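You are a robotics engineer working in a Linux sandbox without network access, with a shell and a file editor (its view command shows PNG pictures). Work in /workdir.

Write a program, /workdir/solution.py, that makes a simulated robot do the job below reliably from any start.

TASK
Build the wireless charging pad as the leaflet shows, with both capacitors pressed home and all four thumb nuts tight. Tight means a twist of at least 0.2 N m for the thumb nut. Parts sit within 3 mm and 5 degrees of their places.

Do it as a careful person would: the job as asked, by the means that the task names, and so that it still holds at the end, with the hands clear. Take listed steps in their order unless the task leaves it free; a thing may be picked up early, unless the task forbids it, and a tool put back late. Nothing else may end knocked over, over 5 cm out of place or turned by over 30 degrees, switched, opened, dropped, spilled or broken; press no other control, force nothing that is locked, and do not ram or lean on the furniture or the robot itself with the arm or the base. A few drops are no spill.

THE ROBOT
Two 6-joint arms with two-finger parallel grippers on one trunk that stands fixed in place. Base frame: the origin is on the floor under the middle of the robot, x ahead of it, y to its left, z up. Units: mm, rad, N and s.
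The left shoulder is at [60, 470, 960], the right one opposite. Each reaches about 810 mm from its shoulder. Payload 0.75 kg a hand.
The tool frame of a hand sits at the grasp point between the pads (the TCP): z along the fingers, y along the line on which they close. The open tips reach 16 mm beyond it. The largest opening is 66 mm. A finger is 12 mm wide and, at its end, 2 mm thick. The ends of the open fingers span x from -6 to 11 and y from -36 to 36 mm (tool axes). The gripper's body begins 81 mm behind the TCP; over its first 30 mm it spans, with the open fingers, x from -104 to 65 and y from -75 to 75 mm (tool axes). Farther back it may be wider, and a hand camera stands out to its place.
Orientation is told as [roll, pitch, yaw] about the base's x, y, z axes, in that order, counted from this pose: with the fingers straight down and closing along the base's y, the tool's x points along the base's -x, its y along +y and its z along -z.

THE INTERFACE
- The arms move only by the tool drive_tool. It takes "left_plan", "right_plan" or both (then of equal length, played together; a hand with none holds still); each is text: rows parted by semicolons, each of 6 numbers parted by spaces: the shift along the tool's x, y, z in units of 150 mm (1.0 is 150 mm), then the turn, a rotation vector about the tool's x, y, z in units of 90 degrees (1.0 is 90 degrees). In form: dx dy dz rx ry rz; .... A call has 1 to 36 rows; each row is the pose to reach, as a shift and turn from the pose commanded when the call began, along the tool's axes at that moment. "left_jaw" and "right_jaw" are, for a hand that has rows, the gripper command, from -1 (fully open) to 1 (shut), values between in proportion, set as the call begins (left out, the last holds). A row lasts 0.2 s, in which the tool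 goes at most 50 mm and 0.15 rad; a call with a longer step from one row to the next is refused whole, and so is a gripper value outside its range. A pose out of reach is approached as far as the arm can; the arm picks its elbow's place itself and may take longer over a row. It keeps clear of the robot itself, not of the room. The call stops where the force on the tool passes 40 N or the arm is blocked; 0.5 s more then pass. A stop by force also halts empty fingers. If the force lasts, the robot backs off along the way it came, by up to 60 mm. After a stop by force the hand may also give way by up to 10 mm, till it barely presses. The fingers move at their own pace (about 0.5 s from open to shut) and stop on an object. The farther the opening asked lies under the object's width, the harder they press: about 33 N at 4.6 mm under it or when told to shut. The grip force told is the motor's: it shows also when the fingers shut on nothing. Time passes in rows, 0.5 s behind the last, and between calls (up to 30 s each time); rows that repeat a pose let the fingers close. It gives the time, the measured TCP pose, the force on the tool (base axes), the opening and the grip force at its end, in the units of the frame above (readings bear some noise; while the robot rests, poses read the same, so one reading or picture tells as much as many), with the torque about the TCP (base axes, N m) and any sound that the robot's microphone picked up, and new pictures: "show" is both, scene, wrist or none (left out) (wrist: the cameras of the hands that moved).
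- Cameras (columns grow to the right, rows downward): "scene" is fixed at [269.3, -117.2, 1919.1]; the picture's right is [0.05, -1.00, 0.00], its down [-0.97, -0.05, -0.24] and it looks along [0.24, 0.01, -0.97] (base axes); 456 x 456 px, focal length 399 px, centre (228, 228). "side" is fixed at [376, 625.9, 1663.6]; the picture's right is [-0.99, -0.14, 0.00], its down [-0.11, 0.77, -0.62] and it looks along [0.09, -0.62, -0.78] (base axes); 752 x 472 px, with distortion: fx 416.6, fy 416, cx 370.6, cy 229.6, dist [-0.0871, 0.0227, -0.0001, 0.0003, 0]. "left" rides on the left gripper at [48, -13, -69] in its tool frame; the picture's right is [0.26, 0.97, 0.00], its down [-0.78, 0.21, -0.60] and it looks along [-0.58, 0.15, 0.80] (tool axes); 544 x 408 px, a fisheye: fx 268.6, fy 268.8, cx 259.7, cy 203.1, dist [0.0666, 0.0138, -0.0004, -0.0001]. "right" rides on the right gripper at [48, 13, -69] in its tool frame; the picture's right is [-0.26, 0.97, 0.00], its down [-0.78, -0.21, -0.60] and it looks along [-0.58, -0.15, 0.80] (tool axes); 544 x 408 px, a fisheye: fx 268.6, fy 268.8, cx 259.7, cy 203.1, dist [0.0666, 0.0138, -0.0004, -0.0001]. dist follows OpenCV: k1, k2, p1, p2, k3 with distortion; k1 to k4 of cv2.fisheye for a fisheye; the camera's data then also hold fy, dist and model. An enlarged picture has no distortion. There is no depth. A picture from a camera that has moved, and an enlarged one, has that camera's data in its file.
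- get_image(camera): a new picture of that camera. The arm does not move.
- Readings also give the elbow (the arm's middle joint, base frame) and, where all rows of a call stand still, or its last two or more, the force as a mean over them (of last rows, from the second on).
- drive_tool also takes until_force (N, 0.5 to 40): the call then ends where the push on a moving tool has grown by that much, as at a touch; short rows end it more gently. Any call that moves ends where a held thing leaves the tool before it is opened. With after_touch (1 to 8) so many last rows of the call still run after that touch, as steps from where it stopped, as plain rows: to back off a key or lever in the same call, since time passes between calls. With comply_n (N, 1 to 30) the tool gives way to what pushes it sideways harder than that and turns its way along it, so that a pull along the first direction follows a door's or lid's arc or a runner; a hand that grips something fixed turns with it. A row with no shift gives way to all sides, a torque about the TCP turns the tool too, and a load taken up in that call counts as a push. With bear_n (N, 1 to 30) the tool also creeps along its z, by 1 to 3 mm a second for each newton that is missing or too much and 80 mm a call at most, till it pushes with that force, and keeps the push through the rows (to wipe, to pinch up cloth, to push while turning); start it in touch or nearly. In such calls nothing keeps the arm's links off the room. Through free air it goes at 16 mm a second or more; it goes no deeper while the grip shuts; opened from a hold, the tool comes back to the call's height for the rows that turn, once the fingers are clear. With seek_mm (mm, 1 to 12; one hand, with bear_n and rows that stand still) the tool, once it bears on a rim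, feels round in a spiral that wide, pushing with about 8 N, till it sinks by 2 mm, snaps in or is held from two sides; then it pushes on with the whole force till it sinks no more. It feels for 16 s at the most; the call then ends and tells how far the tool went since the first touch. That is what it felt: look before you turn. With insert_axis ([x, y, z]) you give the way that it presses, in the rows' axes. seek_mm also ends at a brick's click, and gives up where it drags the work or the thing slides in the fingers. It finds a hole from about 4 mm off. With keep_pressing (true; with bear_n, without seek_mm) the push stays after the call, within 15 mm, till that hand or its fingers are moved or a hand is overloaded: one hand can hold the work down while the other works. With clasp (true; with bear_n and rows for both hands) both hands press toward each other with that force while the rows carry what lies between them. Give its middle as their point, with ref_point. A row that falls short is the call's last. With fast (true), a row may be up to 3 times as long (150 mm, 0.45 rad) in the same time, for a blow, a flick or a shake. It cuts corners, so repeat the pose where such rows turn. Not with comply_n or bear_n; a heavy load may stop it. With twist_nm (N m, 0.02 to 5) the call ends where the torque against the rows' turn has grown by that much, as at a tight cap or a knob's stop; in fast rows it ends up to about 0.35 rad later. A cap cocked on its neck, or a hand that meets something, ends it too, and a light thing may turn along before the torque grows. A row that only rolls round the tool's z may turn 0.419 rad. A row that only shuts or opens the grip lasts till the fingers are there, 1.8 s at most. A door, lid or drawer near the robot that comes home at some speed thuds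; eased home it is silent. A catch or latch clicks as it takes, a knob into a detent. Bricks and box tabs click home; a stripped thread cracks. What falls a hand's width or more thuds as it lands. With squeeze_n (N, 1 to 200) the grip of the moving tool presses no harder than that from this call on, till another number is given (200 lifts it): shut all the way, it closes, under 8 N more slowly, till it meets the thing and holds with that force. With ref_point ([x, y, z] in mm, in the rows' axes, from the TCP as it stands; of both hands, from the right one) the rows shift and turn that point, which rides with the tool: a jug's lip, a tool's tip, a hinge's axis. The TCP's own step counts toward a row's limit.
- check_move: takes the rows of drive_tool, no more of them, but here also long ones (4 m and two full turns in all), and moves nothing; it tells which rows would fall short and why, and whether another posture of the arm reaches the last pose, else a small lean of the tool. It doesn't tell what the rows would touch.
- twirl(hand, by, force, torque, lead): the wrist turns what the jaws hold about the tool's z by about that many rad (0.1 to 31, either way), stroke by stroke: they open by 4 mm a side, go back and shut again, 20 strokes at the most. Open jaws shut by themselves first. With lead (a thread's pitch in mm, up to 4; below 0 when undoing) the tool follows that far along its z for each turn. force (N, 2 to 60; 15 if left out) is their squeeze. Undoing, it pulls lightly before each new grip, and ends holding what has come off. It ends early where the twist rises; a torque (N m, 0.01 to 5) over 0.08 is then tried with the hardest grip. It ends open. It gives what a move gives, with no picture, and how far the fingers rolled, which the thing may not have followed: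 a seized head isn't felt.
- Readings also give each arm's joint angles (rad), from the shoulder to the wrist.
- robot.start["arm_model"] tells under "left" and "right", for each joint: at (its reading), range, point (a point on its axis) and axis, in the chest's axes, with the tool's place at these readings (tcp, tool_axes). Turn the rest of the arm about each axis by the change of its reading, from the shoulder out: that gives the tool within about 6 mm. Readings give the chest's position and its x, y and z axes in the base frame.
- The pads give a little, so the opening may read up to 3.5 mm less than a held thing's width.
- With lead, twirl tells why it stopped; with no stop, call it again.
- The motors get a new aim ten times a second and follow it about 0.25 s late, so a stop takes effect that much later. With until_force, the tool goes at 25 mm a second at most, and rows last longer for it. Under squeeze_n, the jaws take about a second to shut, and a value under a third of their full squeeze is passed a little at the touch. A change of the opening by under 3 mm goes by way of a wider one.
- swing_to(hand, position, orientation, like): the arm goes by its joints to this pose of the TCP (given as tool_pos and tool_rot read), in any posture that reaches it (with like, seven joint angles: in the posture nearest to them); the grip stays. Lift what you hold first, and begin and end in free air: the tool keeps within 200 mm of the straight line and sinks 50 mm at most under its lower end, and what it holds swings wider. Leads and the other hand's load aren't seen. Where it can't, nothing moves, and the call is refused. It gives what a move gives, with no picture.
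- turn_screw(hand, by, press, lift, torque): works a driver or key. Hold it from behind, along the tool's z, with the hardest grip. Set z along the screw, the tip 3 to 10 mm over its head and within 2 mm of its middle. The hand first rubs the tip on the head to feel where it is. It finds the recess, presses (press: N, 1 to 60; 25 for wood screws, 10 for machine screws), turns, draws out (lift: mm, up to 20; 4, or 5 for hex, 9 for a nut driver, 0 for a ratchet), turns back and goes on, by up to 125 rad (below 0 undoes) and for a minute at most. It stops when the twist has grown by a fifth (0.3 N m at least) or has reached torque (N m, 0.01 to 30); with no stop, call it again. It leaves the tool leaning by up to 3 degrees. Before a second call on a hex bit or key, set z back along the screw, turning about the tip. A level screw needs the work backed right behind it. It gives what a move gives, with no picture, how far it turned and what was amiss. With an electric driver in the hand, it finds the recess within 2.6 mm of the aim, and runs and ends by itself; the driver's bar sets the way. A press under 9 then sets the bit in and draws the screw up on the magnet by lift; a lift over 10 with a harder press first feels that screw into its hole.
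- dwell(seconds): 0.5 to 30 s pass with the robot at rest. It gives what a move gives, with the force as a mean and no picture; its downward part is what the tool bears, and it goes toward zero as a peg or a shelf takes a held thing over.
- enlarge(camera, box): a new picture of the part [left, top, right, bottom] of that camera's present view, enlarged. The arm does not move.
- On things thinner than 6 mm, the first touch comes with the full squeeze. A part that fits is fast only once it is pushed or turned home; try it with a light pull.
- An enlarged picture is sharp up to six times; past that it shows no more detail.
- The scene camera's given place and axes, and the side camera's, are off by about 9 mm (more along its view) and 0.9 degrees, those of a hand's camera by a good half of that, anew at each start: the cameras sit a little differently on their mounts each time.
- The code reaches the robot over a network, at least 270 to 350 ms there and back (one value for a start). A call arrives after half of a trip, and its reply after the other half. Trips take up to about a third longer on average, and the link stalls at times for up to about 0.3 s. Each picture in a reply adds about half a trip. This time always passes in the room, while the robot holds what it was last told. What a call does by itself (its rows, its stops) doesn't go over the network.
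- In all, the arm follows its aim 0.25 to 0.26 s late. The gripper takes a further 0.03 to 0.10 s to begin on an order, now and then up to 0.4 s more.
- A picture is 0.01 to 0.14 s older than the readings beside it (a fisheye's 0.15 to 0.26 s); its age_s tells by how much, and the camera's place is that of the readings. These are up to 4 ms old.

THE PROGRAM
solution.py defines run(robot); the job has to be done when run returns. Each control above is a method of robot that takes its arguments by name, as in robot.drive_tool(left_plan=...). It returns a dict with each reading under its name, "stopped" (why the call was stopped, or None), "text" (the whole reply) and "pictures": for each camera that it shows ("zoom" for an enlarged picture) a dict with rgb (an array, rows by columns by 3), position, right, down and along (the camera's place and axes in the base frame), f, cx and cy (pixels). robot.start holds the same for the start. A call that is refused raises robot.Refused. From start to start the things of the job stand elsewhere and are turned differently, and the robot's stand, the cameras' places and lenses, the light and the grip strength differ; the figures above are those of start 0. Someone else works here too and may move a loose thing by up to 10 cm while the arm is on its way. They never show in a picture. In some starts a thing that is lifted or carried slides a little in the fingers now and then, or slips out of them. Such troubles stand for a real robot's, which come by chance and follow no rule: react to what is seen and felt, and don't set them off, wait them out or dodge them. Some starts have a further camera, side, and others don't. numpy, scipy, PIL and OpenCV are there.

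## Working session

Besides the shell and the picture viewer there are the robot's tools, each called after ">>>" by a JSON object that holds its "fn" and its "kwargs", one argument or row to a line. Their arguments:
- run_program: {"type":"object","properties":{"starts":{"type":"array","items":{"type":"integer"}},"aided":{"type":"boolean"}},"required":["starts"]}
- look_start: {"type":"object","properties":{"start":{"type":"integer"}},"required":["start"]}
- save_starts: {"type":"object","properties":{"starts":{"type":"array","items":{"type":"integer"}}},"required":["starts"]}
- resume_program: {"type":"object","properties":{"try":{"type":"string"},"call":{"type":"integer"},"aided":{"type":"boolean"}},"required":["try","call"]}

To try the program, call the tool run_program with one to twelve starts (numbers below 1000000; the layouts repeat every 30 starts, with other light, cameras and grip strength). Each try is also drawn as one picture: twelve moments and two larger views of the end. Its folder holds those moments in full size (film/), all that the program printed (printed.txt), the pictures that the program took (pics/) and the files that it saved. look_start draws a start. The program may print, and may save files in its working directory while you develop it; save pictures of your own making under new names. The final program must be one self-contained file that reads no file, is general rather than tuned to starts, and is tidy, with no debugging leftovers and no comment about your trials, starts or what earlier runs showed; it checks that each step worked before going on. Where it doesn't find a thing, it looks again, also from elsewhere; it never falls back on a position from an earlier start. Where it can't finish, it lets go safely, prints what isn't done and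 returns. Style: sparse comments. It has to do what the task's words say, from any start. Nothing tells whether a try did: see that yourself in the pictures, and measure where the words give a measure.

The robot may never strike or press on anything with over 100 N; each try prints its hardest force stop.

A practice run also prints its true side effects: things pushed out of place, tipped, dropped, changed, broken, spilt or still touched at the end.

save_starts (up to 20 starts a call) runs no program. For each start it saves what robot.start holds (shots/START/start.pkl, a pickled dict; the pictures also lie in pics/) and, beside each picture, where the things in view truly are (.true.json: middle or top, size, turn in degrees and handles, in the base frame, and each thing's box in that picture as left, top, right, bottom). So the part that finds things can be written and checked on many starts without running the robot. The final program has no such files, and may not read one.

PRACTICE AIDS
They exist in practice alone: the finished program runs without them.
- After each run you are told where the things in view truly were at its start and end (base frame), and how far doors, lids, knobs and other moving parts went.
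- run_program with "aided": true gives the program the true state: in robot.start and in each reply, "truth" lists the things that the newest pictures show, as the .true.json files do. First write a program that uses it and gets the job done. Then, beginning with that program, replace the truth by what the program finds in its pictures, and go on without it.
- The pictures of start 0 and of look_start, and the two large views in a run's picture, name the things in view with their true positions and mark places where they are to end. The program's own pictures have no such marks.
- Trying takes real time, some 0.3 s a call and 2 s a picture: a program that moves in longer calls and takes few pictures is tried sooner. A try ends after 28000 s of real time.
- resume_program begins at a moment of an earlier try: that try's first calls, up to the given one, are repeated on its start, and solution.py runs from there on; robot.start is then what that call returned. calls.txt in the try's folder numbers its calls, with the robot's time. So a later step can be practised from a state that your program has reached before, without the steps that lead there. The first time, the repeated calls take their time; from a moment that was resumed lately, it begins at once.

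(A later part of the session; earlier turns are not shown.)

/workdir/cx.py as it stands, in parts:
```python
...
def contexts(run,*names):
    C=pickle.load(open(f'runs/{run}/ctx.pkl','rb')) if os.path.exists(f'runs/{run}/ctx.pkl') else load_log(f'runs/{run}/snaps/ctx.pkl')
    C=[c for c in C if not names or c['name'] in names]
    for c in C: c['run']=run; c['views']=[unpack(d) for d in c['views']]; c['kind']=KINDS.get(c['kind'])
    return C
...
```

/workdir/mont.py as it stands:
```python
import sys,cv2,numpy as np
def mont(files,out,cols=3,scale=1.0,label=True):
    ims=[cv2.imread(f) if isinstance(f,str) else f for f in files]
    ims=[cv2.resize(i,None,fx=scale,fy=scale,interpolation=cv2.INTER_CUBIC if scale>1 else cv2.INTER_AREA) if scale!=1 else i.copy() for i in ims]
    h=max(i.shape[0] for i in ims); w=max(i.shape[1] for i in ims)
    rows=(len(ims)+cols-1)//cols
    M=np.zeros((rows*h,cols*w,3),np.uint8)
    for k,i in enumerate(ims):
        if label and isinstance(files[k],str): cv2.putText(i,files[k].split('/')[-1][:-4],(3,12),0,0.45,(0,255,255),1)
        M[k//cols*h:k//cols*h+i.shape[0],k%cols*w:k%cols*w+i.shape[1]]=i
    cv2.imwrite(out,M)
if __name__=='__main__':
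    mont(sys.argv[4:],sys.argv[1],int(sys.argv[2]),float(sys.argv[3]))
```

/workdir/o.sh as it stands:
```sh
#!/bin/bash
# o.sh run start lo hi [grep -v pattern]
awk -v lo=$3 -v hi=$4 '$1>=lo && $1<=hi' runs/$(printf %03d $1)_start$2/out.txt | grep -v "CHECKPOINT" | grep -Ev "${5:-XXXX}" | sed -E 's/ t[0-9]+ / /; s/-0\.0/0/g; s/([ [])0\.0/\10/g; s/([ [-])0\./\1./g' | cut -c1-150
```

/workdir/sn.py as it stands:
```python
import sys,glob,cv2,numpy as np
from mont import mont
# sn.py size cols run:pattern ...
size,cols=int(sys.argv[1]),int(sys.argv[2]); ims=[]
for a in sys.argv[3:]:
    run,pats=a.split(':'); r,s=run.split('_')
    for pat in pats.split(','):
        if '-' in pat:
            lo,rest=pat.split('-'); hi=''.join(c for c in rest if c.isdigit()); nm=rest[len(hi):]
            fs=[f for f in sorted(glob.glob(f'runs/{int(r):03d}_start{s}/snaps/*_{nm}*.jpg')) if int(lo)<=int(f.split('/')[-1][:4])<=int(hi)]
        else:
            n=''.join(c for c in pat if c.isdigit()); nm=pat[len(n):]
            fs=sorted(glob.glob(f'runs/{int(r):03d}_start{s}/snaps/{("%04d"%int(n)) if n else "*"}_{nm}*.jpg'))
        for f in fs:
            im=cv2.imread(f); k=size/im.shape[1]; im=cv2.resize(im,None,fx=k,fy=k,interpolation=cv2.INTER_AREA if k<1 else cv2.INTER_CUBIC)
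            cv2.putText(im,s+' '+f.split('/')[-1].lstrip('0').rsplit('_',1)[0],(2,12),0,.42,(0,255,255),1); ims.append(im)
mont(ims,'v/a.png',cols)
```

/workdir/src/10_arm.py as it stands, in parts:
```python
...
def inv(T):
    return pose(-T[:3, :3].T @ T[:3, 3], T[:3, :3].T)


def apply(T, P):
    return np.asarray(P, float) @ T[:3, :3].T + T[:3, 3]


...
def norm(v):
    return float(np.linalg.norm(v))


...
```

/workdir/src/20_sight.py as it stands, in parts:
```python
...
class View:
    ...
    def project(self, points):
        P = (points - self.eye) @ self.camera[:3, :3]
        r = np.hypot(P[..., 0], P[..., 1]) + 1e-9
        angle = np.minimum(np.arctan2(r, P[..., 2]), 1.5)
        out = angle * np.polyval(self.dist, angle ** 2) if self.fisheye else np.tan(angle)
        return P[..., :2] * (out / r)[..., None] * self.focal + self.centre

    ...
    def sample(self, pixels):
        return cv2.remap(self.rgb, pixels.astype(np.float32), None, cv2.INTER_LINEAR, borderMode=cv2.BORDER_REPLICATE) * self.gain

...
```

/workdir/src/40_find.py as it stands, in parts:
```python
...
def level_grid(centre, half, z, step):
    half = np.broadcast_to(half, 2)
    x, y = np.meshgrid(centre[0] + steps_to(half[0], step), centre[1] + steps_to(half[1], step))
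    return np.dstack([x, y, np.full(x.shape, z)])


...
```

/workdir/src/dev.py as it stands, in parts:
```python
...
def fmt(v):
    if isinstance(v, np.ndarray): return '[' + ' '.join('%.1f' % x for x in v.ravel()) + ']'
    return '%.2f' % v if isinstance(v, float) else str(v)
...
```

```bash
cd /workdir && grep -n "lower 1.50 \[1.2 0.2 2.2" runs/021_start16/out.txt; ./o.sh 21 16 236 292 'base |home|held|lined' | head -50; cat > u1.py <<'EOF'
exec(open('cx.py').read())
ims=[]
for run,ns in (('021_start10',(389,)),('021_start3',(219,223,228)),('021_start16',(204,208,338,341))):
    for c in contexts(run,'base'):
        if c['n'] in ns:
            v=c['views'][0]; T=c['pose']
            best=None
            for y in (-60,60):
                P=apply(T,level_grid((120,y),(14,27),6.9,.1))
                d=norm(P.mean((0,1))-v.eye)
                if best is None or d<best[0]: best=(d,P)
            col=v.sample(v.project(best[1])); im=np.uint8(255*(np.clip(col*2,0,255)/255.)**.7)[:,:,::-1].copy()
            for k in range(-25,26,5): cv2.line(im,(0,270+10*k),(6,270+10*k),(0,255,255))
            for k in range(-10,11,5): cv2.line(im,(140+10*k,0),(140+10*k,6),(0,255,255))
            cv2.putText(im,'%s %d eye %s'%(run[9:],c['n'],fmt(apply(inv(T),v.eye)-apply(inv(T),best[1].mean((0,1))))),(2,530),0,.4,(0,255,255),1)
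            ims.append(im)
mont(ims[:8],'v/a.png',4)
EOF
OMP_NUM_THREADS=1 python3 u1.py
```

```text
400:259 t780 lower 1.50 [1.2 0.2 2.2 -0.0 0.1 0.1] [-1.6 1.2 3.5]
237 reached [-1.9 .9 0 .2 .6 -.3]
238 shut 18.80 of 20 32.90
243 lower 1.50 [-.3 -.6 5.0 -.1 .1 .1] [-2.9 2.9 4.6]
246 lower 1.50 [-.1 .1 4.6 -.4 -.1 .1] [-4.0 3.0 5.0]
249 lower 1.50 [.7 -.7 5.6 0 -.1 0] [-1.8 1.7 6.4]
252 lower 1.50 [-.1 -.9 4.7 .2 .3 -.2] [-4.3 4.7 6.4]
255 lower 1.50 [0 -.3 5.7 .1 .1 0] [-3.6 2.2 3.5]
259 lower 1.50 [1.2 .2 2.2 0 .1 .1] [-1.6 1.2 3.5]
260 lower -.50 [1.9 -.4 2.4 -.2 -.1 0] [-.9 -.2 5.4]
261 in [1.7 -.4 5.2 -.9 -.2 .1]
264 lower 1.50 [1.6 .4 5.8 0 -.3 0] [-4.6 3.4 6.1]
268 lower 1.50 [-.2 .2 5.3 -.4 .1 0] [-.9 .4 3.6]
273 lower 1.50 [.1 -.9 5.3 -.1 -.1 .1] [-1.2 .8 4.1]
276 lower 1.50 [-.5 -.5 4.9 0 -.2 .2] [-2.2 1.6 4.3]
280 down [0 .2 .9 .4 .5 -.2]
283 refit capacitor .96 134 True [-.2 .2 .3 0 0 -.6]
283 routes capacitor [3.3]
283 carry capacitor l(380,260,766 t0) w20 l30 q1.24 g9 -> l(510,-3,773 t0) w20 l30 q0.68 g9 seat
284 refit capacitor .94 134 True [.2 .1 .3 0 0 -.2]
286 reached [.2 .5 -.4 .4 .3 .1]
287 shut 18.80 of 20 32.30
287 skew [.3 -1.8] [.2 -.2 .2 -.9 -1.6 -.2]
291 lower 1.50 [.8 1.0 4.4 -1.0 .4 .3] [-1.0 2.5 6.2]
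```

View /workdir/v/a.png

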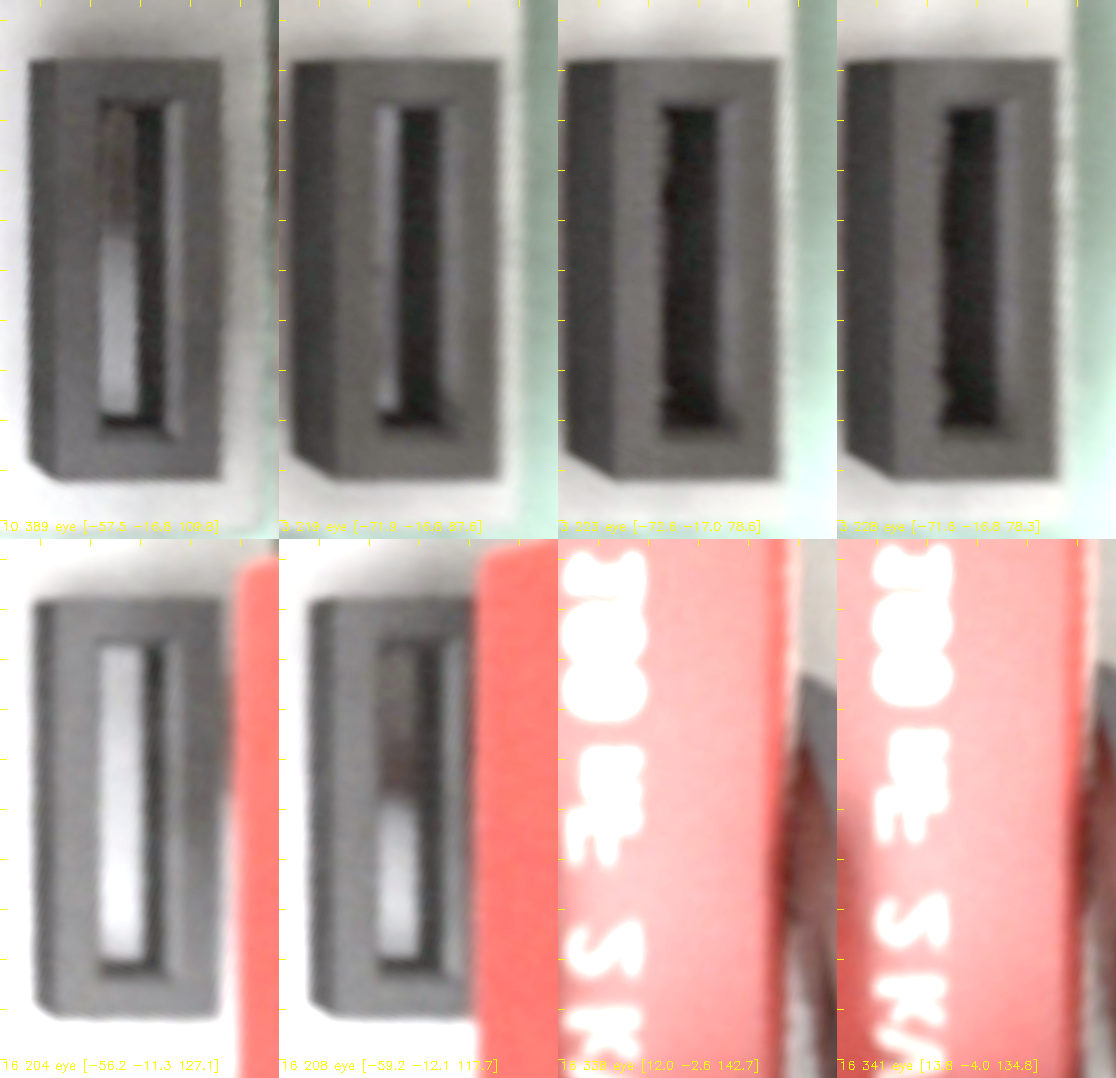

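```bash
cd /workdir && ./o.sh 21 4 0 540 'base |home|held|lined|lower|skew|sight|shut|reached|routes' | cut -c1-125 | head -90
```

```text
32 found coil .88/1.61 (610,313,745 t0)
32 found cover .74/1.36 (638,-173,759 t0)
32 found capacitor .94/1.67 (562,438,766 t0) .88/1.60 (464,535,761 t0)
32 found thumb nut .72/1.68 (422,-338,747 t0) .66/1.62 (508,-293,752 t0) .69/1.62 (616,-55,752 t0) .64/1.60 (455,-57,752 t0)
32 found spacer 1.04/1.66 (500,-233,765 t0) 1.00/1.65 (416,-106,760 t0) .99/1.62 (419,-193,760 t0) .97/1.62 (393,-154,760 t0)
32 found ferrite bar .87/1.60 (698,516,746 t0) .93/1.57 (483,393,751 t0) .89/1.56 (567,541,746 t0) .87/1.56 (427,179,746 t0) 
32 carry ferrite bar l(427,179,746 t0) w50 l0 q1.36 g8 -> l(499,309,751 t0) w50 l0 q1.36 g8 stop
34 refit ferrite bar .91 204 True [-.5 .1 .1 0 0 0]
42 down [.1 -.4 -.4 .2 .1 -.2]
45 refit ferrite bar .97 204 True [1.3 -.4 .2 0 0 -.4]
45 carry ferrite bar l(416,86,746 t0) w15 l0 q1.04 g9 -> l(409,189,746 t0) w15 l0 q1.46 g9 stop
46 refit ferrite bar .78 167 True [-.7 0 .1 0 0 -.2]
54 down [-.1 1.2 -.2 .1 -.1 .1]
57 refit ferrite bar .79 168 True [.6 .6 .2 0 0 .6]
57 slide left .85 [-106.6 -19.2 0 0 0 -1.5]
62 sliding [-.6 4.7 -.1 .1 .7 .7] [.5 -3.7 0 0 0 -.3]
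63 sliding [4.5 5.3 -.1 .2 .5 .7] [-3.1 -8.0 0 0 0 -.7]
64 sliding [-1.0 .5 -.1 .4 1.0 .4] [-2.3 -8.4 0 0 0 -.9]
65 sliding [1.9 -.9 .1 .5 .6 .1] [-3.7 -7.7 0 0 0 -.9]
66 sliding [-1.9 -2.1 -.1 .4 .3 0] [-2.2 -6.0 0 0 0 -.9]
67 sliding [-2.0 -2.1 -.2 .4 .3 -.1] [-.6 -4.4 0 0 0 -.9]
70 carry ferrite bar l(409,191,746 t0) w15 l0 q1.47 g9 -> l(411,79,757 t0) w15 l0 q1.02 g9 seat
71 refit ferrite bar .84 167 True [-.4 -.1 .1 0 0 -.3]
80 in [0 -.2 .1 -1.2 -1.4 0]
84 inspect ferrite bar .82 373 [-.2 -.2 -.2 -.8 .4 -.3]
84 carry ferrite bar l(483,393,751 t0) w15 l0 q1.55 g9 -> l(451,105,757 t0) w15 l0 q0.96 g9 seat
85 refit ferrite bar .85 167 True [-.7 -.3 .2 0 0 .1]
96 in [.4 -.2 -.1 .3 .1 0]
100 inspect ferrite bar .86 331 [.4 -.2 -.2 .5 -2.3 .1]
100 carry ferrite bar l(471,256,751 t0) w15 l6 q1.32 g9 -> l(413,32,757 t0) w15 l6 q0.78 g9 seat
101 refit ferrite bar .85 139 True [-1.4 .9 0 0 0 .4]
127 in [0 .6 1.0 1.2 -2.6 -.6]
131 inspect ferrite bar .89 320 [-.4 -.3 -.1 -1.3 -1.4 -.3]
131 carry ferrite bar l(567,541,746 t0) w15 l12 q1.05 g9 -> l(493,83,757 t0) w15 l12 q0.70 g9 seat
132 refit ferrite bar .88 140 True [-.9 .3 .1 0 0 .1]
167 in [.8 .5 1.9 1.1 -2.2 .1]
186 in [.8 .3 2.1 .6 -1.4 .4]
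194 in [.8 .3 2.4 .6 -1.2 .3]
201 down [-2.6 -1.2 2.4 0 .4 -.1]
204 refit ferrite bar .80 140 True [.8 .9 .2 -.1 0 -.1]
204 carry ferrite bar l(564,541,746 t0) w15 l12 q1.07 g9 -> l(493,83,757 t0) w15 l12 q0.70 g9 seat
205 refit ferrite bar .85 140 True [-.1 -.4 0 0 0 -.3]
224 in [.6 .4 .5 .8 -1.3 0]
228 inspect ferrite bar .87 321 [.4 0 -.4 -1.2 -1.3 .2]
228 carry ferrite bar l(500,308,751 t0) w15 l12 q1.34 g9 -> l(455,11,757 t0) w15 l12 q0.71 g9 seat
229 refit ferrite bar .84 140 True [0 .6 .2 0 0 .1]
289 down [-1.2 .7 2.7 .4 -.3 -.2]
292 refit ferrite bar .94 140 True [1.6 .6 .1 0 0 0]
292 carry ferrite bar l(501,310,751 t0) w15 l12 q1.34 g9 -> l(455,10,757 t0) w15 l12 q0.70 g9 seat
293 refit ferrite bar .91 140 True [-.4 .3 .1 0 0 -.5]
355 down [-.5 1.7 2.4 .2 -.1 -.1]
358 refit ferrite bar .96 140 True [1.3 1.1 0 0 0 .1]
358 carry ferrite bar l(501,313,752 t0) w15 l12 q1.35 g9 -> l(455,10,757 t0) w15 l12 q0.70 g9 seat
359 refit ferrite bar .88 140 True [-.1 .1 0 0 0 -.1]
416 down [-2.3 1.8 2.4 .4 0 .1]
419 refit ferrite bar .97 140 True [1.8 .9 0 0 0 0]
419 carry ferrite bar l(500,316,752 t0) w15 l12 q1.36 g9 -> l(455,10,757 t0) w15 l12 q0.70 g9 seat
420 refit ferrite bar .86 140 True [-.2 -.1 0 0 0 .2]
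473 down [-1.4 2.9 1.9 .1 -.1 -.1]
476 refit ferrite bar .91 140 True [1.8 .9 0 0 0 0]
476 carry ferrite bar l(501,320,752 t0) w15 l12 q1.37 g9 -> l(455,10,757 t0) w15 l12 q0.70 g9 seat
477 refit ferrite bar .88 140 True [-.5 0 0 0 0 -.5]
489 in [.1 -.3 .4 -.3 .2 -.2]
493 inspect ferrite bar .88 362 [.2 -.5 -.6 -.1 -1.3 .1]
493 carry ferrite bar l(698,516,746 t0) w15 l24 q0.83 g5 -> l(495,36,757 t0) w15 l24 q0.98 g9 seat
494 refit ferrite bar .80 180 True [-.8 -.4 -.2 0 0 -.1]
513 in [-.2 -.4 .9 .8 1.3 .2]
517 inspect ferrite bar .79 370 [.2 -.4 -.2 -.7 .5 .3]
517 carry coil l(610,313,745 t0) w36 l8 q0.90 g9 -> l(453,58,763 t0) w36 l8 q0.90 g9 seat
518 refit coil .65 700 True [-1.5 .1 -.3 .2 .3 .1]
532 in [-.9 -.3 .3 0 .3 -.2]
536 inspect coil .71 1400 [.3 .5 .2 0 .2 -.7]
536 carry capacitor l(562,438,766 t0) w42 l23 q1.56 g9 -> l(571,123,773 t0) w42 l23 q0.81 g9 seat
537 refit capacitor .91 226 True [-.2 -.2 -.7 -.1 -.1 -.5]
```

```bash
cd /workdir && ./o.sh 21 15 30 140 'home|held|lined|lower|skew|sight|shut|routes' | cut -c1-125 | head -90
```

```text
32 found coil .83/1.59 (507,314,745 t0)
32 found cover .85/1.53 (535,-172,759 t0)
32 found capacitor .79/1.62 (607,523,750 t90) .82/1.49 (420,538,761 t0)
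32 found thumb nut .74/1.70 (471,-343,747 t0) .69/1.66 (335,17,747 t0) .72/1.66 (372,-133,752 t0) .66/1.50 (397,-68,752 t0)
32 found spacer 1.01/1.67 (526,-290,765 t0) 1.02/1.65 (416,-214,765 t0) .91/1.59 (302,-71,760 t0) .90/1.55 (303,-133,760 t0)
32 found ferrite bar .86/1.58 (316,168,746 t0) .90/1.56 (356,413,751 t0) .83/1.51 (444,433,751 t0) .81/1.51 (340,600,746 t0) 
32 carry thumb nut l(335,17,747 t0) w25 l0 q0.98 g9 -> l(396,267,752 t0) w25 l0 q1.71 g9 stop
34 refit thumb nut .69 198 True [-.6 .7 .2 0 0 0]
36 reached [.2 -.1 -.2 -.1 .1 .1]
41 down [-.9 .7 .6 0 0 .2]
44 refit thumb nut .78 200 True [1.0 -.2 .2 0 0 0]
44 carry ferrite bar l(316,168,746 t0) w15 l0 q1.70 g9 -> l(366,315,751 t0) w15 l0 q1.92 g9 stop
45 refit ferrite bar .80 167 True [-.6 .6 0 0 0 .1]
47 reached [-1.2 -.3 .3 -.1 .2 -.1]
52 down [.2 .7 .3 .3 .2 -.1]
55 refit ferrite bar .78 168 True [1.0 -.3 0 0 0 -.5]
55 slide left .57 [-136.9 -20.2 0 0 0 12.5]
56 base .85 658 [.2 .2 -.1 0 0 0]
58 reached [-1.2 -.3 -.9 -.5 0 -.4]
60 sliding [-2.3 4.4 -.3 .6 .7 -.2] [1.8 -3.5 0 0 0 .1]
61 sliding [4.1 4.7 -.3 .6 .7 .5] [-1.4 -7.3 0 0 0 -.1]
62 sliding [.1 1.5 -.8 .6 .7 .3] [-1.5 -8.5 0 0 0 -.3]
63 sliding [.4 .2 -.8 .6 .7 .1] [-1.8 -8.7 0 0 0 -.4]
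64 sliding [1.4 .7 -.9 .6 .7 .6] [-3.0 -9.2 0 0 0 -.6]
65 sliding [3.0 1.3 -.9 .6 .4 .4] [-5.4 -10.3 0 0 0 -.8]
66 sliding [2.7 1.2 -1.1 .8 .3 .7] [-7.6 -11.2 0 0 0 -1.2]
69 base .85 679 [2.0 -1.3 .1 0 -.1 -8.2]
69 slide left 00 [-4.6 -.2 0 0 0 7.5]
70 base .78 700 [-.7 .1 -.3 0 -.1 -.1]
72 reached [.7 .1 .9 -.1 -.1 -.4]
74 sliding [-5.3 .7 -.7 .2 .8 -.6] [4.2 -.6 0 0 0 .3]
75 sliding [-6.2 1.1 -.8 1.0 1.5 -.2] [9.2 -1.5 0 0 0 .4]
76 sliding [-5.9 .8 -1.0 1.7 2.3 -.1] [13.9 -2.1 0 0 0 .4]
79 base .82 700 [1.6 .2 .2 0 -.1 -7.1]
79 slide left 00 [5.4 -1.9 0 0 0 7.2]
80 base .80 700 [-.3 -.1 -.4 0 -.2 0]
82 reached [.4 .8 -1.6 0 .1 .1]
84 sliding [-1.5 -1.6 -.5 0 -.1 -.2] [1.2 1.2 0 0 0 .1]
85 sliding [-2.3 -1.8 -.7 -.1 .1 -.5] [3.1 2.7 0 0 0 .3]
86 sliding [9.7 -1.8 -.3 -1.4 -1.6 .3] [-4.7 4.1 0 0 0 .1]
89 base .81 700 [-1.5 2.0 -.2 0 -.1 -8.2]
89 slide left 01 [-8.9 .4 0 0 0 7.8]
90 base .80 700 [.1 .2 -.6 0 -.1 0]
93 reached [-.4 .9 -.8 0 0 -.5]
95 sliding [-5.8 2.3 -.3 .6 1.0 -.5] [4.6 -1.8 0 0 0 .2]
96 sliding [-2.0 2.4 -.5 1.3 1.6 -.2] [6.2 -3.8 0 0 0 .3]
97 sliding [-1.8 2.4 -.6 1.5 1.8 0] [7.7 -5.7 0 0 0 .3]
100 base .80 700 [1.1 -.2 -.1 0 -.1 -7.4]
100 slide left 00 [1.5 -2.8 0 0 0 7.4]
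101 base .78 700 [-.3 .2 -.9 0 -.2 0]
103 reached [.3 -.5 -.6 -.1 .1 -.1]
105 sliding [2.3 -3.4 -.4 -.9 -.7 -.2] [-1.8 2.7 0 0 0 .1]
106 sliding [2.3 -3.2 -.4 -1.4 -1.1 -.2] [-3.7 5.2 0 0 0 .2]
107 sliding [2.3 -3.0 -.3 -1.9 -1.4 .1] [-5.5 7.7 0 0 0 .2]
110 base .80 700 [0 .6 0 0 -.1 -7.0]
111 END
```

```bash
cd /workdir && ./o.sh 21 4 229 290 'base |XX' | cut -c1-125 | head -120
```

```text
229 refit ferrite bar .84 140 True [0 .6 .2 0 0 .1]
230 home l 1 [-1.3 -1.2 -1.8 .1 .3 -.3] bias [-1.9 -.9 1.1 -.9 1.4 .6] q2 1.34
231 home l 1 [-1.0 -.3 -.7 -.1 .3 -.2] bias [-2.0 -1.1 .7 .8 1.4 -1.5] q2 1.34
232 reached [-1.2 .6 .8 0 .3 -.1]
233 shut 13.80 of 15 32.90
233 held .79 117 [-1.0 0 .5 0 -.9 -.1] w 13.8
233 skew [.4 .9] [0 .1 .4 .8 -.2 .1]
236 held .83 123 [0 .2 -.4 0 1.2 .2] w 13.8
237 home l 1 [.1 -1.0 2.1 -.3 0 .1] bias [-2.1 -.2 1.0 2.4 1.3 -1.8] q2 .66
237 held .75 118 [.2 -.2 -.4 0 .5 -.1] w 13.8
237 lined up [0 0] [.5 -.9 10.8 -.8 0 .1]
238 home l 1 [-.3 -.5 -.4 .1 .1 .3] bias [-1.6 -1.4 3.0 1.9 0 .3] q2 .64
238 held .83 122 [.3 -.3 -1.0 -.1 2.6 -.4] w 13.8
238 lined up [0 0] [.1 -.4 9.2 -2.5 .1 .6]
239 home l 1 [.1 -.3 1.6 -.1 -.2 .1] bias [-1.5 .5 1.1 1.7 1.4 1.2] q2 .58
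239 held .81 121 [.2 -.1 -.3 0 .7 -.1] w 13.8
239 lined up [0 0] [.3 -.3 11.4 -.8 -.2 .2]
240 lower .30 [.4 .3 3.9 -1.1 -.2 .3] [-2.4 1.6 6.9]
241 held .81 122 [-.2 .2 .3 0 -.3 -.2] w 13.8
242 home l 1 [1.3 -1.5 2.3 -.2 -.3 .1] bias [-1.2 .2 3.2 1.0 .8 2.5] q2 .56
242 held .75 120 [.2 -.2 -.5 -.1 1.0 .3] w 13.8
242 lined up [-.3 .3] [1.8 -1.6 11.8 -1.2 -.3 -.2]
243 home l 1 [-1.2 .2 1.1 .2 .3 0] bias [-.9 .3 4.4 1.3 -1.3 3.0] q2 .54
243 held .83 121 [0 0 .2 0 -.3 0] w 13.8
243 lined up [-.3 .3] [-1.4 .1 9.6 .5 .3 0]
244 home l 1 [1.1 .3 -.6 0 .1 .2] bias [-1.7 -1.3 6.5 1.9 -2.4 3.2] q2 .54
244 held .80 119 [0 -.1 -.1 -.1 .2 .1] w 13.8
244 lined up [-.3 .3] [1.3 .5 8.2 -.2 .1 0]
245 home l 1 [.5 -1.5 .4 -.1 -.3 -.2] bias [-1.0 -2.2 8.6 .9 -2.0 2.8] q2 .54
245 held .81 119 [-.1 0 .2 0 -.8 0] w 13.8
245 lined up [-.3 .3] [.5 -1.7 9.0 .6 -.2 -.2]
246 lower .30 [0 -.1 3.7 .5 -.2 -.1] [-4.0 4.4 6.2]
247 held .82 116 [.4 .2 0 0 -.7 -.3] w 13.8
248 home l 1 [-.4 .7 -.2 .1 -.1 0] bias [-.8 -1.1 6.5 -.1 -1.1 3.0] q2 .60
248 held .81 121 [-.4 -.1 .1 0 .8 .1] w 13.8
248 lined up [-.3 .3] [0 1.0 8.5 -.6 -.1 -.1]
249 home l 1 [.8 -.3 .8 -.1 0 0] bias [-1.2 -2.2 8.6 .4 -2.9 2.7] q2 .56
249 held .77 121 [0 -.1 0 0 .2 .1] w 13.8
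249 lined up [-.3 .3] [.7 -.1 9.6 -.2 .1 -.1]
250 lower .30 [-.2 .9 3.5 -.4 0 0] [-4.4 4.7 4.1]
251 held .75 122 [0 .1 -.1 .1 .1 -.4] w 13.8
252 home l 1 [.8 1.4 -1.2 0 .1 .1] bias [-2.3 -2.4 7.7 1.0 -2.3 2.2] q2 .57
252 held .79 122 [.1 0 -.1 0 .4 0] w 13.8
252 lined up [-.6 .3] [.8 1.6 8.2 -.4 .1 .1]
253 home l 1 [-.9 -1.1 1.5 -.2 0 -.2] bias [-1.7 -1.2 7.1 1.6 -2.1 1.8] q2 .55
253 held .80 122 [0 0 0 0 -.3 .1] w 13.8
253 lined up [-.6 .3] [-1.0 -1.5 10.2 .1 0 -.3]
254 home l 1 [.4 -.3 -.1 0 0 -.1] bias [-1.8 -2.3 8.9 1.7 -2.7 1.1] q2 .56
254 held .79 121 [-.1 -.1 .2 0 -.1 .2] w 13.8
254 lined up [-.6 .3] [.7 -.3 8.5 .1 0 -.3]
255 lower .30 [-.1 .4 3.8 -.1 0 -.3] [-4.9 5.7 5.9]
256 held .72 122 [.1 .1 -.1 0 .4 -.5] w 13.8
257 home l 1 [1.2 1.1 -3.0 .1 .1 .1] bias [-2.7 -4.4 10.0 1.5 -2.4 .7] q2 .56
257 held .82 118 [0 -.2 -.2 -.1 .6 .5] w 13.8
257 lined up [-.9 .3] [1.5 1.4 6.3 -.5 0 -.4]
258 home l 1 [-.8 -1.1 2.0 -.3 -.3 -.2] bias [-2.0 -2.3 7.9 1.8 -.3 .1] q2 .55
258 held .83 121 [0 .1 .2 0 -.6 0] w 13.8
258 lined up [-.9 .3] [-.6 -1.1 10.7 .3 -.2 -.1]
259 home l 1 [-1.1 -.1 .5 0 .2 -.2] bias [-1.7 -1.7 7.4 2.8 -1.2 -1.2] q2 .57
259 held .83 120 [-.1 0 .2 0 -.2 0] w 13.8
259 lined up [-.9 .3] [-1.4 -.3 9.3 .3 .2 -.3]
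260 home l 1 [.7 .4 .7 .2 -.1 .2] bias [-1.9 -2.0 8.9 1.7 -2.8 .2] q2 .57
260 held .81 120 [-.1 0 .1 0 -.2 0] w 13.8
260 lined up [-.9 .3] [.6 .6 9.2 .3 0 .2]
261 lower .30 [-.3 2.0 4.4 0 -.1 .3] [-1.7 1.4 5.5]
262 held .75 122 [0 .2 0 0 .2 -.5] w 13.8
263 home l 1 [-1.1 -.9 .1 -.2 -.1 0] bias [-1.1 -.9 6.8 2.1 -.7 .9] q2 .57
263 held .81 122 [.1 -.1 -.2 0 -.2 .2] w 13.8
263 lined up [-.9 -.3] [-.7 -.7 9.3 0 -.1 -.1]
264 home l 1 [.2 -.2 .5 -.1 -.2 0] bias [-.9 .3 5.0 1.4 1.2 1.2] q2 .57
264 held .81 122 [0 0 0 0 0 .1] w 13.8
264 lined up [-.9 -.3] [.5 -.3 9.3 -.1 -.2 -.1]
265 lower .30 [.2 -.1 3.8 -.5 -.2 .1] [.1 .3 6.8]
266 held .76 123 [-.1 .1 .2 0 0 -.2] w 13.8
267 home l 1 [.6 .9 -.5 .1 0 -.1] bias [-1.5 0 4.9 1.4 1.0 .1] q2 .57
267 held .80 123 [.1 -.1 -.2 0 .3 .1] w 13.8
267 lined up [-1.2 0] [.9 .7 8.8 -.2 0 -.1]
268 home l 1 [.3 -1.8 .6 0 0 -.1] bias [-.9 -2.1 7.0 1.1 -1.1 .4] q2 .55
268 held .82 123 [0 0 0 0 -.1 0] w 13.8
268 lined up [-1.2 0] [.2 -1.6 9.6 .1 -.1 -.1]
269 home l 1 [-.6 -.6 .5 -.3 0 -.1] bias [-.8 -.2 4.9 2.6 1.0 -.8] q2 .58
269 held .81 122 [.1 0 -.1 0 .1 .1] w 13.8
269 lined up [-1.2 0] [-.7 -.6 9.3 -.4 0 -.2]
270 lower .30 [-.4 .7 4.0 -.8 -.1 0] [.2 -.6 2.6]
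271 held .78 122 [.1 0 0 0 -.1 -.2] w 13.8
272 home l 1 [.3 .7 .6 0 0 0] bias [-1.2 .6 4.1 2.7 .7 -1.5] q2 .58
272 held .82 122 [-.2 0 .1 0 .3 0] w 13.8
272 lined up [-.9 .3] [.3 .9 9.9 -.4 0 -.1]
273 home l 1 [1.1 1.1 -1.1 .2 -.1 .3] bias [-1.7 -.3 4.7 1.5 .7 .4] q2 .56
273 held .79 120 [0 -.1 -.1 0 .2 .3] w 13.8
273 lined up [-.9 .3] [1.2 1.0 7.3 0 -.1 .1]
274 home l 1 [1.5 -.1 .5 -.1 0 .1] bias [-2.5 -1.6 6.8 1.9 -.7 0] q2 .55
274 held .80 120 [.1 0 -.1 0 0 0] w 13.8
274 lined up [-.9 .3] [1.4 0 9.8 -.2 0 .1]
275 home l 1 [0 -1.6 1.3 -.2 -.2 -.1] bias [-2.0 -1.5 7.9 2.3 -.2 -.5] q2 .55
275 held .84 120 [-.1 0 .2 0 -.7 .1] w 13.8
275 lined up [-.9 .3] [.1 -1.6 9.6 .5 -.2 -.2]
276 lower .30 [.4 .5 3.9 .3 -.1 0] [2.1 -3.4 7.8]
277 held .83 123 [-.1 .2 .3 0 -.2 -.4] w 13.8
278 home l 1 [.4 .2 .8 -.1 0 -.1] bias [-2.4 -.9 7.7 2.7 -.2 -1.8] q2 .58
278 held .80 123 [.1 0 -.2 0 .4 0] w 13.8
278 lined up [-.9 .3] [.4 .2 10.0 -.6 0 -.1]
279 lower .30 [0 2.7 4.7 -.6 .1 .1] [-5.6 6.4 6.7]
280 held .84 123 [-.1 .1 .2 0 -.2 -.1] w 13.8
281 home l 1 [-1.1 .6 -3.6 .4 .3 0] bias [-2.0 -3.0 9.3 2.2 -1.7 -1.4] q2 .55
281 held .83 118 [.2 -.2 -.5 -.1 .8 .4] w 13.8
281 lined up [1.2 .3] [-.6 .7 5.9 -.4 .2 -.4]
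282 home l 1 [-.4 1.2 -.7 0 0 0] bias [-2.3 -1.3 7.2 2.4 .4 -1.8] q2 .55
282 held .74 119 [0 0 0 0 -.1 0] w 13.8
282 lined up [1.2 .3] [-.5 1.0 8.7 0 0 -.1]
283 home l 1 [.5 -.9 .9 0 0 .1] bias [-2.1 -3.3 9.3 2.2 -1.7 -.7] q2 .52
283 held .78 119 [.1 0 -.1 0 0 .1] w 13.8
283 lined up [1.2 .3] [.6 -.7 9.3 .1 0 0]
284 lower .30 [.6 .1 4.6 -.1 .1 0] [-5.1 4.6 7.8]
287 held .88 123 [-.5 .4 .8 .1 -1.0 -.2] w 13.8
288 home l 1 [-2.4 .6 -.5 .3 .1 -.2] bias [-1.1 -2.1 7.2 .1 -.9 .3] q2 1.35
289 down [-1.2 .7 2.7 .4 -.3 -.2]
```

```bash
cd /workdir && python3 sn.py 400 4 21_4:233h,236h,238h,239h,245h,287h,483h,488h
```

```text
(no output)
```

View /workdir/v/a.png

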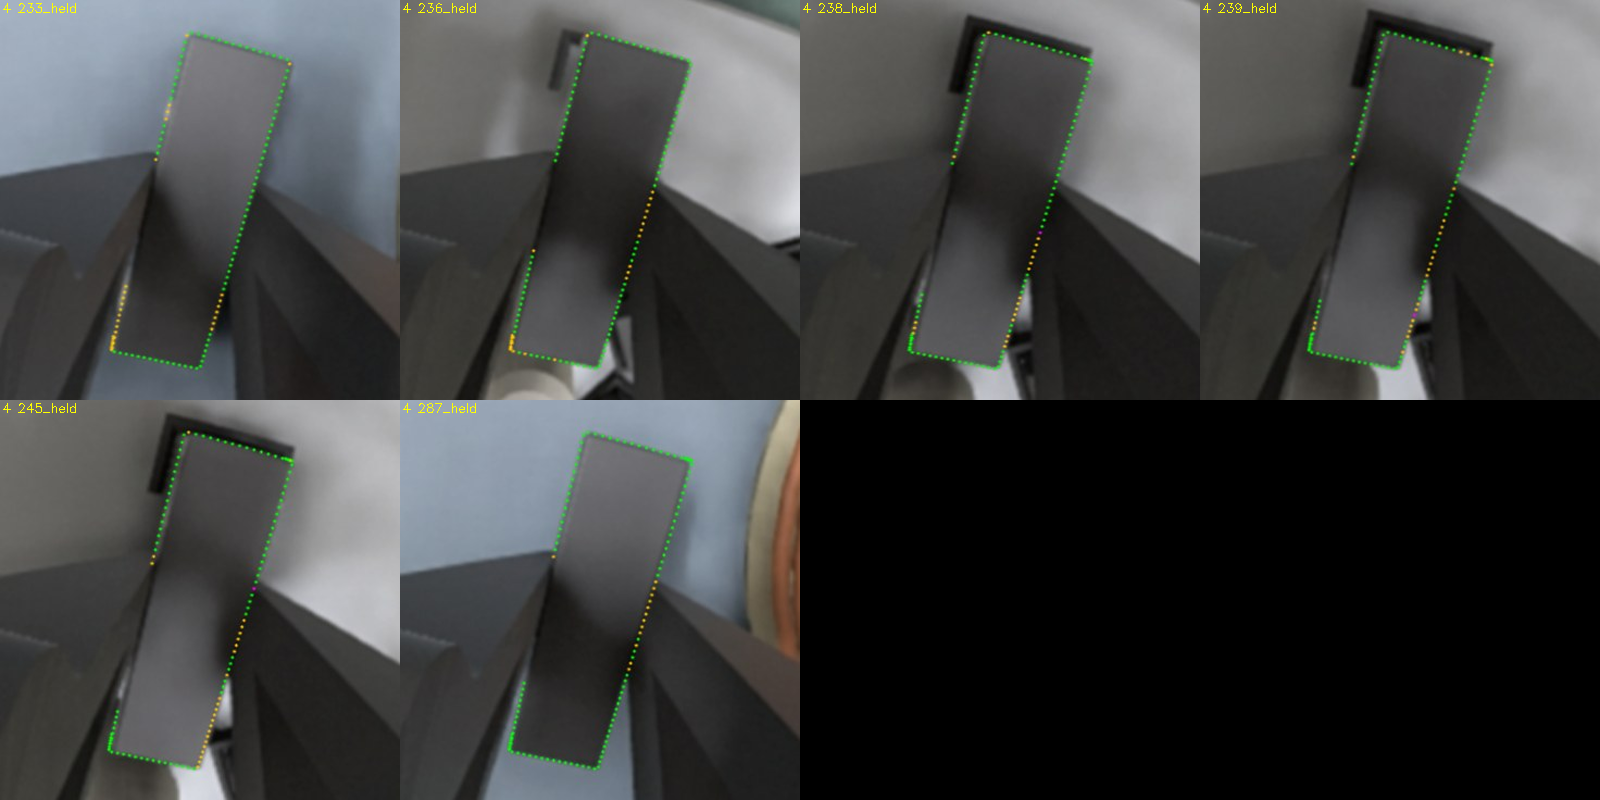

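```bash
cd /workdir && ./o.sh 21 16 368 520 'home|held|lined|lower|skew|shut|routes' | cut -c1-125 | head -90; grep "found spacer" runs/021_start16/out.txt
```

```text
368 base .51 700 [.1 0 .5 0 .1 -.1]
368 base .58 700 [-.7 .7 .1 -.1 0 -.1]
368 inspect capacitor .77 472 [-.7 -.3 .2 .9 -1.8 .4]
368 carry spacer l(380,309,765 t0) w16 l0 q1.87 g9 -> l(314,124,771 t0) w16 l0 q1.55 g9 seat
369 refit spacer .86 215 True [.1 .1 .1 0 -.1 0]
371 reached [-1.0 1.6 .6 .6 .3 -.5]
374 base .67 587 [.2 .9 .3 0 0 0]
375 base .67 439 [-.2 .3 .7 .1 0 -.1]
376 base .69 446 [0 -.2 .6 .1 0 0]
377 base .71 433 [0 -.1 .8 .1 0 .1]
378 base .67 438 [.2 0 .5 .1 0 -.1]
386 base .58 305 [-.8 -.3 1.1 0 -.1 -.4]
386 in [.8 -.2 -.2 .4 0 .7]
390 base .71 700 [.4 .1 .9 0 .1 .4]
390 base .71 700 [.3 -.5 .6 0 .1 -.4]
390 inspect spacer .81 344 [.3 .6 -.4 .2 -.2 0]
390 carry spacer l(428,255,765 t0) w16 l0 q1.58 g9 -> l(454,130,771 t0) w16 l0 q1.06 g9 seat
391 refit spacer .86 215 True [-.3 -.1 .1 0 -.1 0]
393 reached [.6 1.6 1.3 .2 -.1 -.2]
396 base .57 700 [-.6 .4 .4 -.1 0 .3]
397 base .53 700 [.2 .4 .6 0 0 .1]
398 base .53 700 [.2 -.1 .9 -.1 0 -.1]
406 base .52 331 [.2 0 -.1 0 0 .3]
406 in [.1 .5 .2 -.3 -.6 .1]
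410 base .51 700 [-.1 .1 .3 -.3 .1 -.2]
410 base .42 700 [-.6 .5 .4 0 0 -.4]
410 inspect spacer .86 320 [.4 .2 -.3 .2 .1 0]
410 carry spacer r(322,-105,760 t0) w16 l18 q1.74 g9 -> r(459,-17,771 t0) w16 l18 q0.93 g9 seat
412 refit spacer .85 215 True [0 .2 .2 0 0 0]
414 reached [-.2 0 .1 -.1 .1 -.2]
417 base .53 700 [.6 -.2 -.4 -.1 -.3 .2]
418 base .50 700 [-.1 .1 -.2 -.2 -.2 -.2]
420 base .53 700 [-.1 .2 -.4 -.2 -.3 .1]
421 base .48 700 [0 -.1 -.3 -.2 -.2 -.1]
422 base .49 700 [-.3 -.1 -.5 -.2 -.1 0]
430 base .36 392 [-.4 .4 .4 -.1 -.2 -.4]
430 in [2.2 .4 -.1 -.4 .4 -.6]
431 base .53 700 [.8 -.2 -.3 -.2 -.3 .6]
432 base .49 700 [-.2 -.2 -.5 -.2 -.2 -.2]
433 base .47 700 [0 .2 -.4 -.1 -.2 -.1]
441 base .34 395 [-.6 .2 .4 0 -.1 -.3]
441 TROUBLE the base is not where it was
445 down [-.3 -.1 0 0 -.2 .1]
448 refit spacer .91 215 True [.6 .3 .2 -.1 -.1 0]
450 base again .68 700 [.3 -.7 .2 -.2 .6 .4]
450 carry spacer r(398,-178,765 t0) w16 l18 q1.76 g9 -> r(460,-17,771 t0) w16 l18 q0.93 g9 seat
452 refit spacer .91 216 True [-.5 -.6 .1 .1 0 0]
454 reached [-.4 -.7 -.4 -.1 .1 -.1]
457 base .58 700 [.2 -.8 .3 .1 0 .4]
458 base .50 700 [-.5 -.6 0 0 .2 -.3]
459 base .51 700 [.2 .2 .8 0 .1 0]
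467 base .39 376 [0 0 -.2 -.1 -.1 .4]
467 in [.2 .8 .3 .3 0 -.7]
471 base .46 700 [-.1 .3 .8 .1 .1 -.1]
471 base .61 700 [.6 1.4 .6 .2 .1 -.3]
471 inspect spacer .84 338 [.5 1.1 -1.0 -.5 -.3 0]
471 carry spacer r(345,-348,748 t90) w16 l42 q1.75 g9 -> r(321,-22,771 t0) w16 l48 q0.96 g9 seat
473 refit spacer .84 215 True [0 1.6 .3 -.1 0 -.5]
475 reached [.9 -.3 -.1 -.3 -.1 0]
479 base .66 700 [-.5 .7 -.1 0 .1 -.4]
480 base .63 700 [-.2 .2 -.2 0 .2 0]
481 base .64 700 [.3 -.1 -.3 0 .2 .1]
483 base .66 700 [-.1 .3 .2 0 .1 -.1]
484 base .65 700 [-.1 -.3 -.2 0 .1 0]
486 base .71 700 [0 .6 .5 .1 0 0]
487 base .66 700 [-.3 -.4 .1 0 .1 -.1]
489 base .73 700 [.3 .1 .3 0 0 0]
490 base .68 700 [-.2 -.4 -.2 0 .1 0]
492 base .71 700 [-.1 .2 0 0 0 0]
493 base .72 700 [0 0 -.3 0 .1 -.1]
494 base .71 700 [0 .1 0 0 .1 0]
495 base .72 700 [.1 0 0 0 .1 0]
497 base .68 700 [-.1 -.2 -.2 0 0 .2]
498 base .73 700 [.3 -.3 -.1 .1 .1 -.1]
499 base .72 700 [0 0 -.2 .1 .1 0]
500 base .71 700 [-.3 .1 -.1 .1 .1 0]
501 base .69 700 [-.2 -.5 -.7 0 .1 -.1]
503 base .67 700 [.5 .8 -.2 0 0 .1]
504 base .69 700 [-.4 -.1 -.1 .1 0 -.1]
505 base .71 700 [.2 -.1 -.2 0 .1 .1]
506 base .68 700 [-.2 .2 -.1 .1 .1 -.1]
507 base .71 700 [0 -.1 0 0 0 .1]
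509 base .64 700 [.1 0 -.3 0 0 .1]
510 base .69 700 [0 .2 -.3 0 .1 0]
511 base .70 700 [.1 -.4 -.4 0 .1 0]
512 base .69 700 [.1 .4 -.1 0 0 -.1]
513 base .68 700 [-.1 -.3 -.4 0 0 0]
515 base .66 700 [0 .3 -.3 0 .1 0]
516 base .67 700 [0 0 -.3 0 0 -.1]
517 base .69 700 [-.1 -.1 -.4 0 0 .1]
32 t119 found spacer 0.96/1.60 (322,-105,760 t0) 0.89/1.56 (330,130,760 t0) 0.88/1.55 (345,-348,748 t90) 0.85/1.50 (353,83,760 t0)
541 t1604 found spacer 0.47/1.01 (305,59,759 t90)
555 t1655 found spacer
575 t1702 found spacer 0.55/1.00 (349,-26,759 t90)
587 t1731 found spacer
612 t1780 found spacer 0.76/1.21 (305,70,759 t90)
```

```bash
cd /workdir && grep "found thumb" runs/021_start6/out.txt | cut -c1-170| head -5; ./o.sh 21 6 405 470 'home|lined|lower|skew|routes|base' | cut -c1-125 | head -60
```

```text
32 t122 found thumb nut 0.73/1.70 (414,-206,747 t0) 0.73/1.65 (397,-38,747 t0) 0.68/1.55 (463,-376,758 t180) 0.65/1.42 (395,-277,747 t0)
405 turned [.8 .4 1.3 -.2 -.4 .6] lag [4.1 -36.4 1.5 .8 -6.9 13.7] M [-3.0 -6.0 23.0] F [5.9 4.0 -2.8] twist .26 w 23.9 g 32
406 turned [.9 .3 1.3 0 -.5 .7] lag [4.6 -34.6 -3.4 -1.7 -.4 18.8] M [11.0 3.0 34.0] F [6.5 4.4 -3.2] twist .30 w 23.9 g 32
407 turned [1.0 .2 1.1 -.2 -.5 .4] lag [3.5 -23.0 -.5 4.8 -1.5 7.9] M [-6.0 9.0 22.0] F [5.3 3.8 2.1] twist .21 w 23.9 g 32
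411 inspect thumb nut .85 416 [.2 -.2 .1 1.6 -.4 0]
414 refit thumb nut .50 674 True [.2 0 .1 0 0 0]
414 carry ferrite bar l(463,208,751 t0) w15 l0 q1.29 g9 -> l(510,206,751 t0) w15 l0 q1.03 g9 stop
416 refit ferrite bar .82 167 True [-.2 .1 -.1 0 0 .3]
418 reached [-1.0 1.4 .8 -.1 .2 .1]
419 shut 13.90 of 15 32.50
419 held .81 151 [-.7 -.2 0 -.1 .3 -.1] w 13.9
421 held .90 153 [.1 0 -.3 0 -.2 0] w 13.9
423 down [.6 1.1 .3 -.2 -.1 -.1]
426 refit ferrite bar .86 168 True [.2 .2 .1 0 0 -.4]
430 refit thumb nut .49 673 True [.1 .1 .1 0 0 0]
430 carry ferrite bar l(511,207,751 t0) w15 l0 q1.03 g9 -> l(516,326,751 t0) w15 l0 q1.29 g9 stop
432 refit ferrite bar .88 167 True [-.2 .2 -.1 0 .1 -.1]
434 reached [-.4 .2 1.2 -.1 -.1 -.1]
435 shut 13.90 of 15 32.00
435 held .88 155 [-.8 -.1 -.4 0 .2 -.2] w 13.9
437 held .89 150 [0 -.2 -.1 0 .1 .2] w 13.9
439 down [-.2 -.4 -.5 -.1 .1 0]
442 refit ferrite bar .77 168 True [-.6 .9 0 0 0 -.2]
446 refit thumb nut .50 674 True [-.2 0 0 0 0 0]
446 carry ferrite bar l(479,272,751 t0) w50 l0 q1.37 g8 -> l(468,212,751 t0) w50 l0 q1.27 g8 stop
448 refit ferrite bar .96 204 True [-.4 .2 -.1 -.1 -.1 -.1]
450 reached [-.4 .1 -1.1 -.1 .3 0]
451 shut 48.70 of 50 32.00
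451 held .93 153 [-.8 -.1 .1 0 -.5 -.1] w 48.7
453 held .95 204 [-.1 0 .1 -.1 -.3 0] w 48.7
455 down [.2 .3 -.1 0 -.3 -.2]
458 refit ferrite bar .95 204 True [-.3 .6 .1 0 0 -.3]
462 refit thumb nut .50 674 True [.1 0 0 0 0 0]
462 carry ferrite bar l(468,213,751 t0) w50 l0 q1.27 g8 -> l(468,278,751 t0) w50 l0 q1.43 g8 stop
464 refit ferrite bar .95 204 True [-.2 -.1 -.1 -.1 -.1 .1]
466 reached [-.2 .4 .1 -.1 0 0]
467 shut 48.70 of 50 31.70
467 held .94 204 [-1.1 0 0 -.1 -.9 0] w 48.7
469 held .93 204 [0 0 .1 -.1 0 0] w 48.7
```

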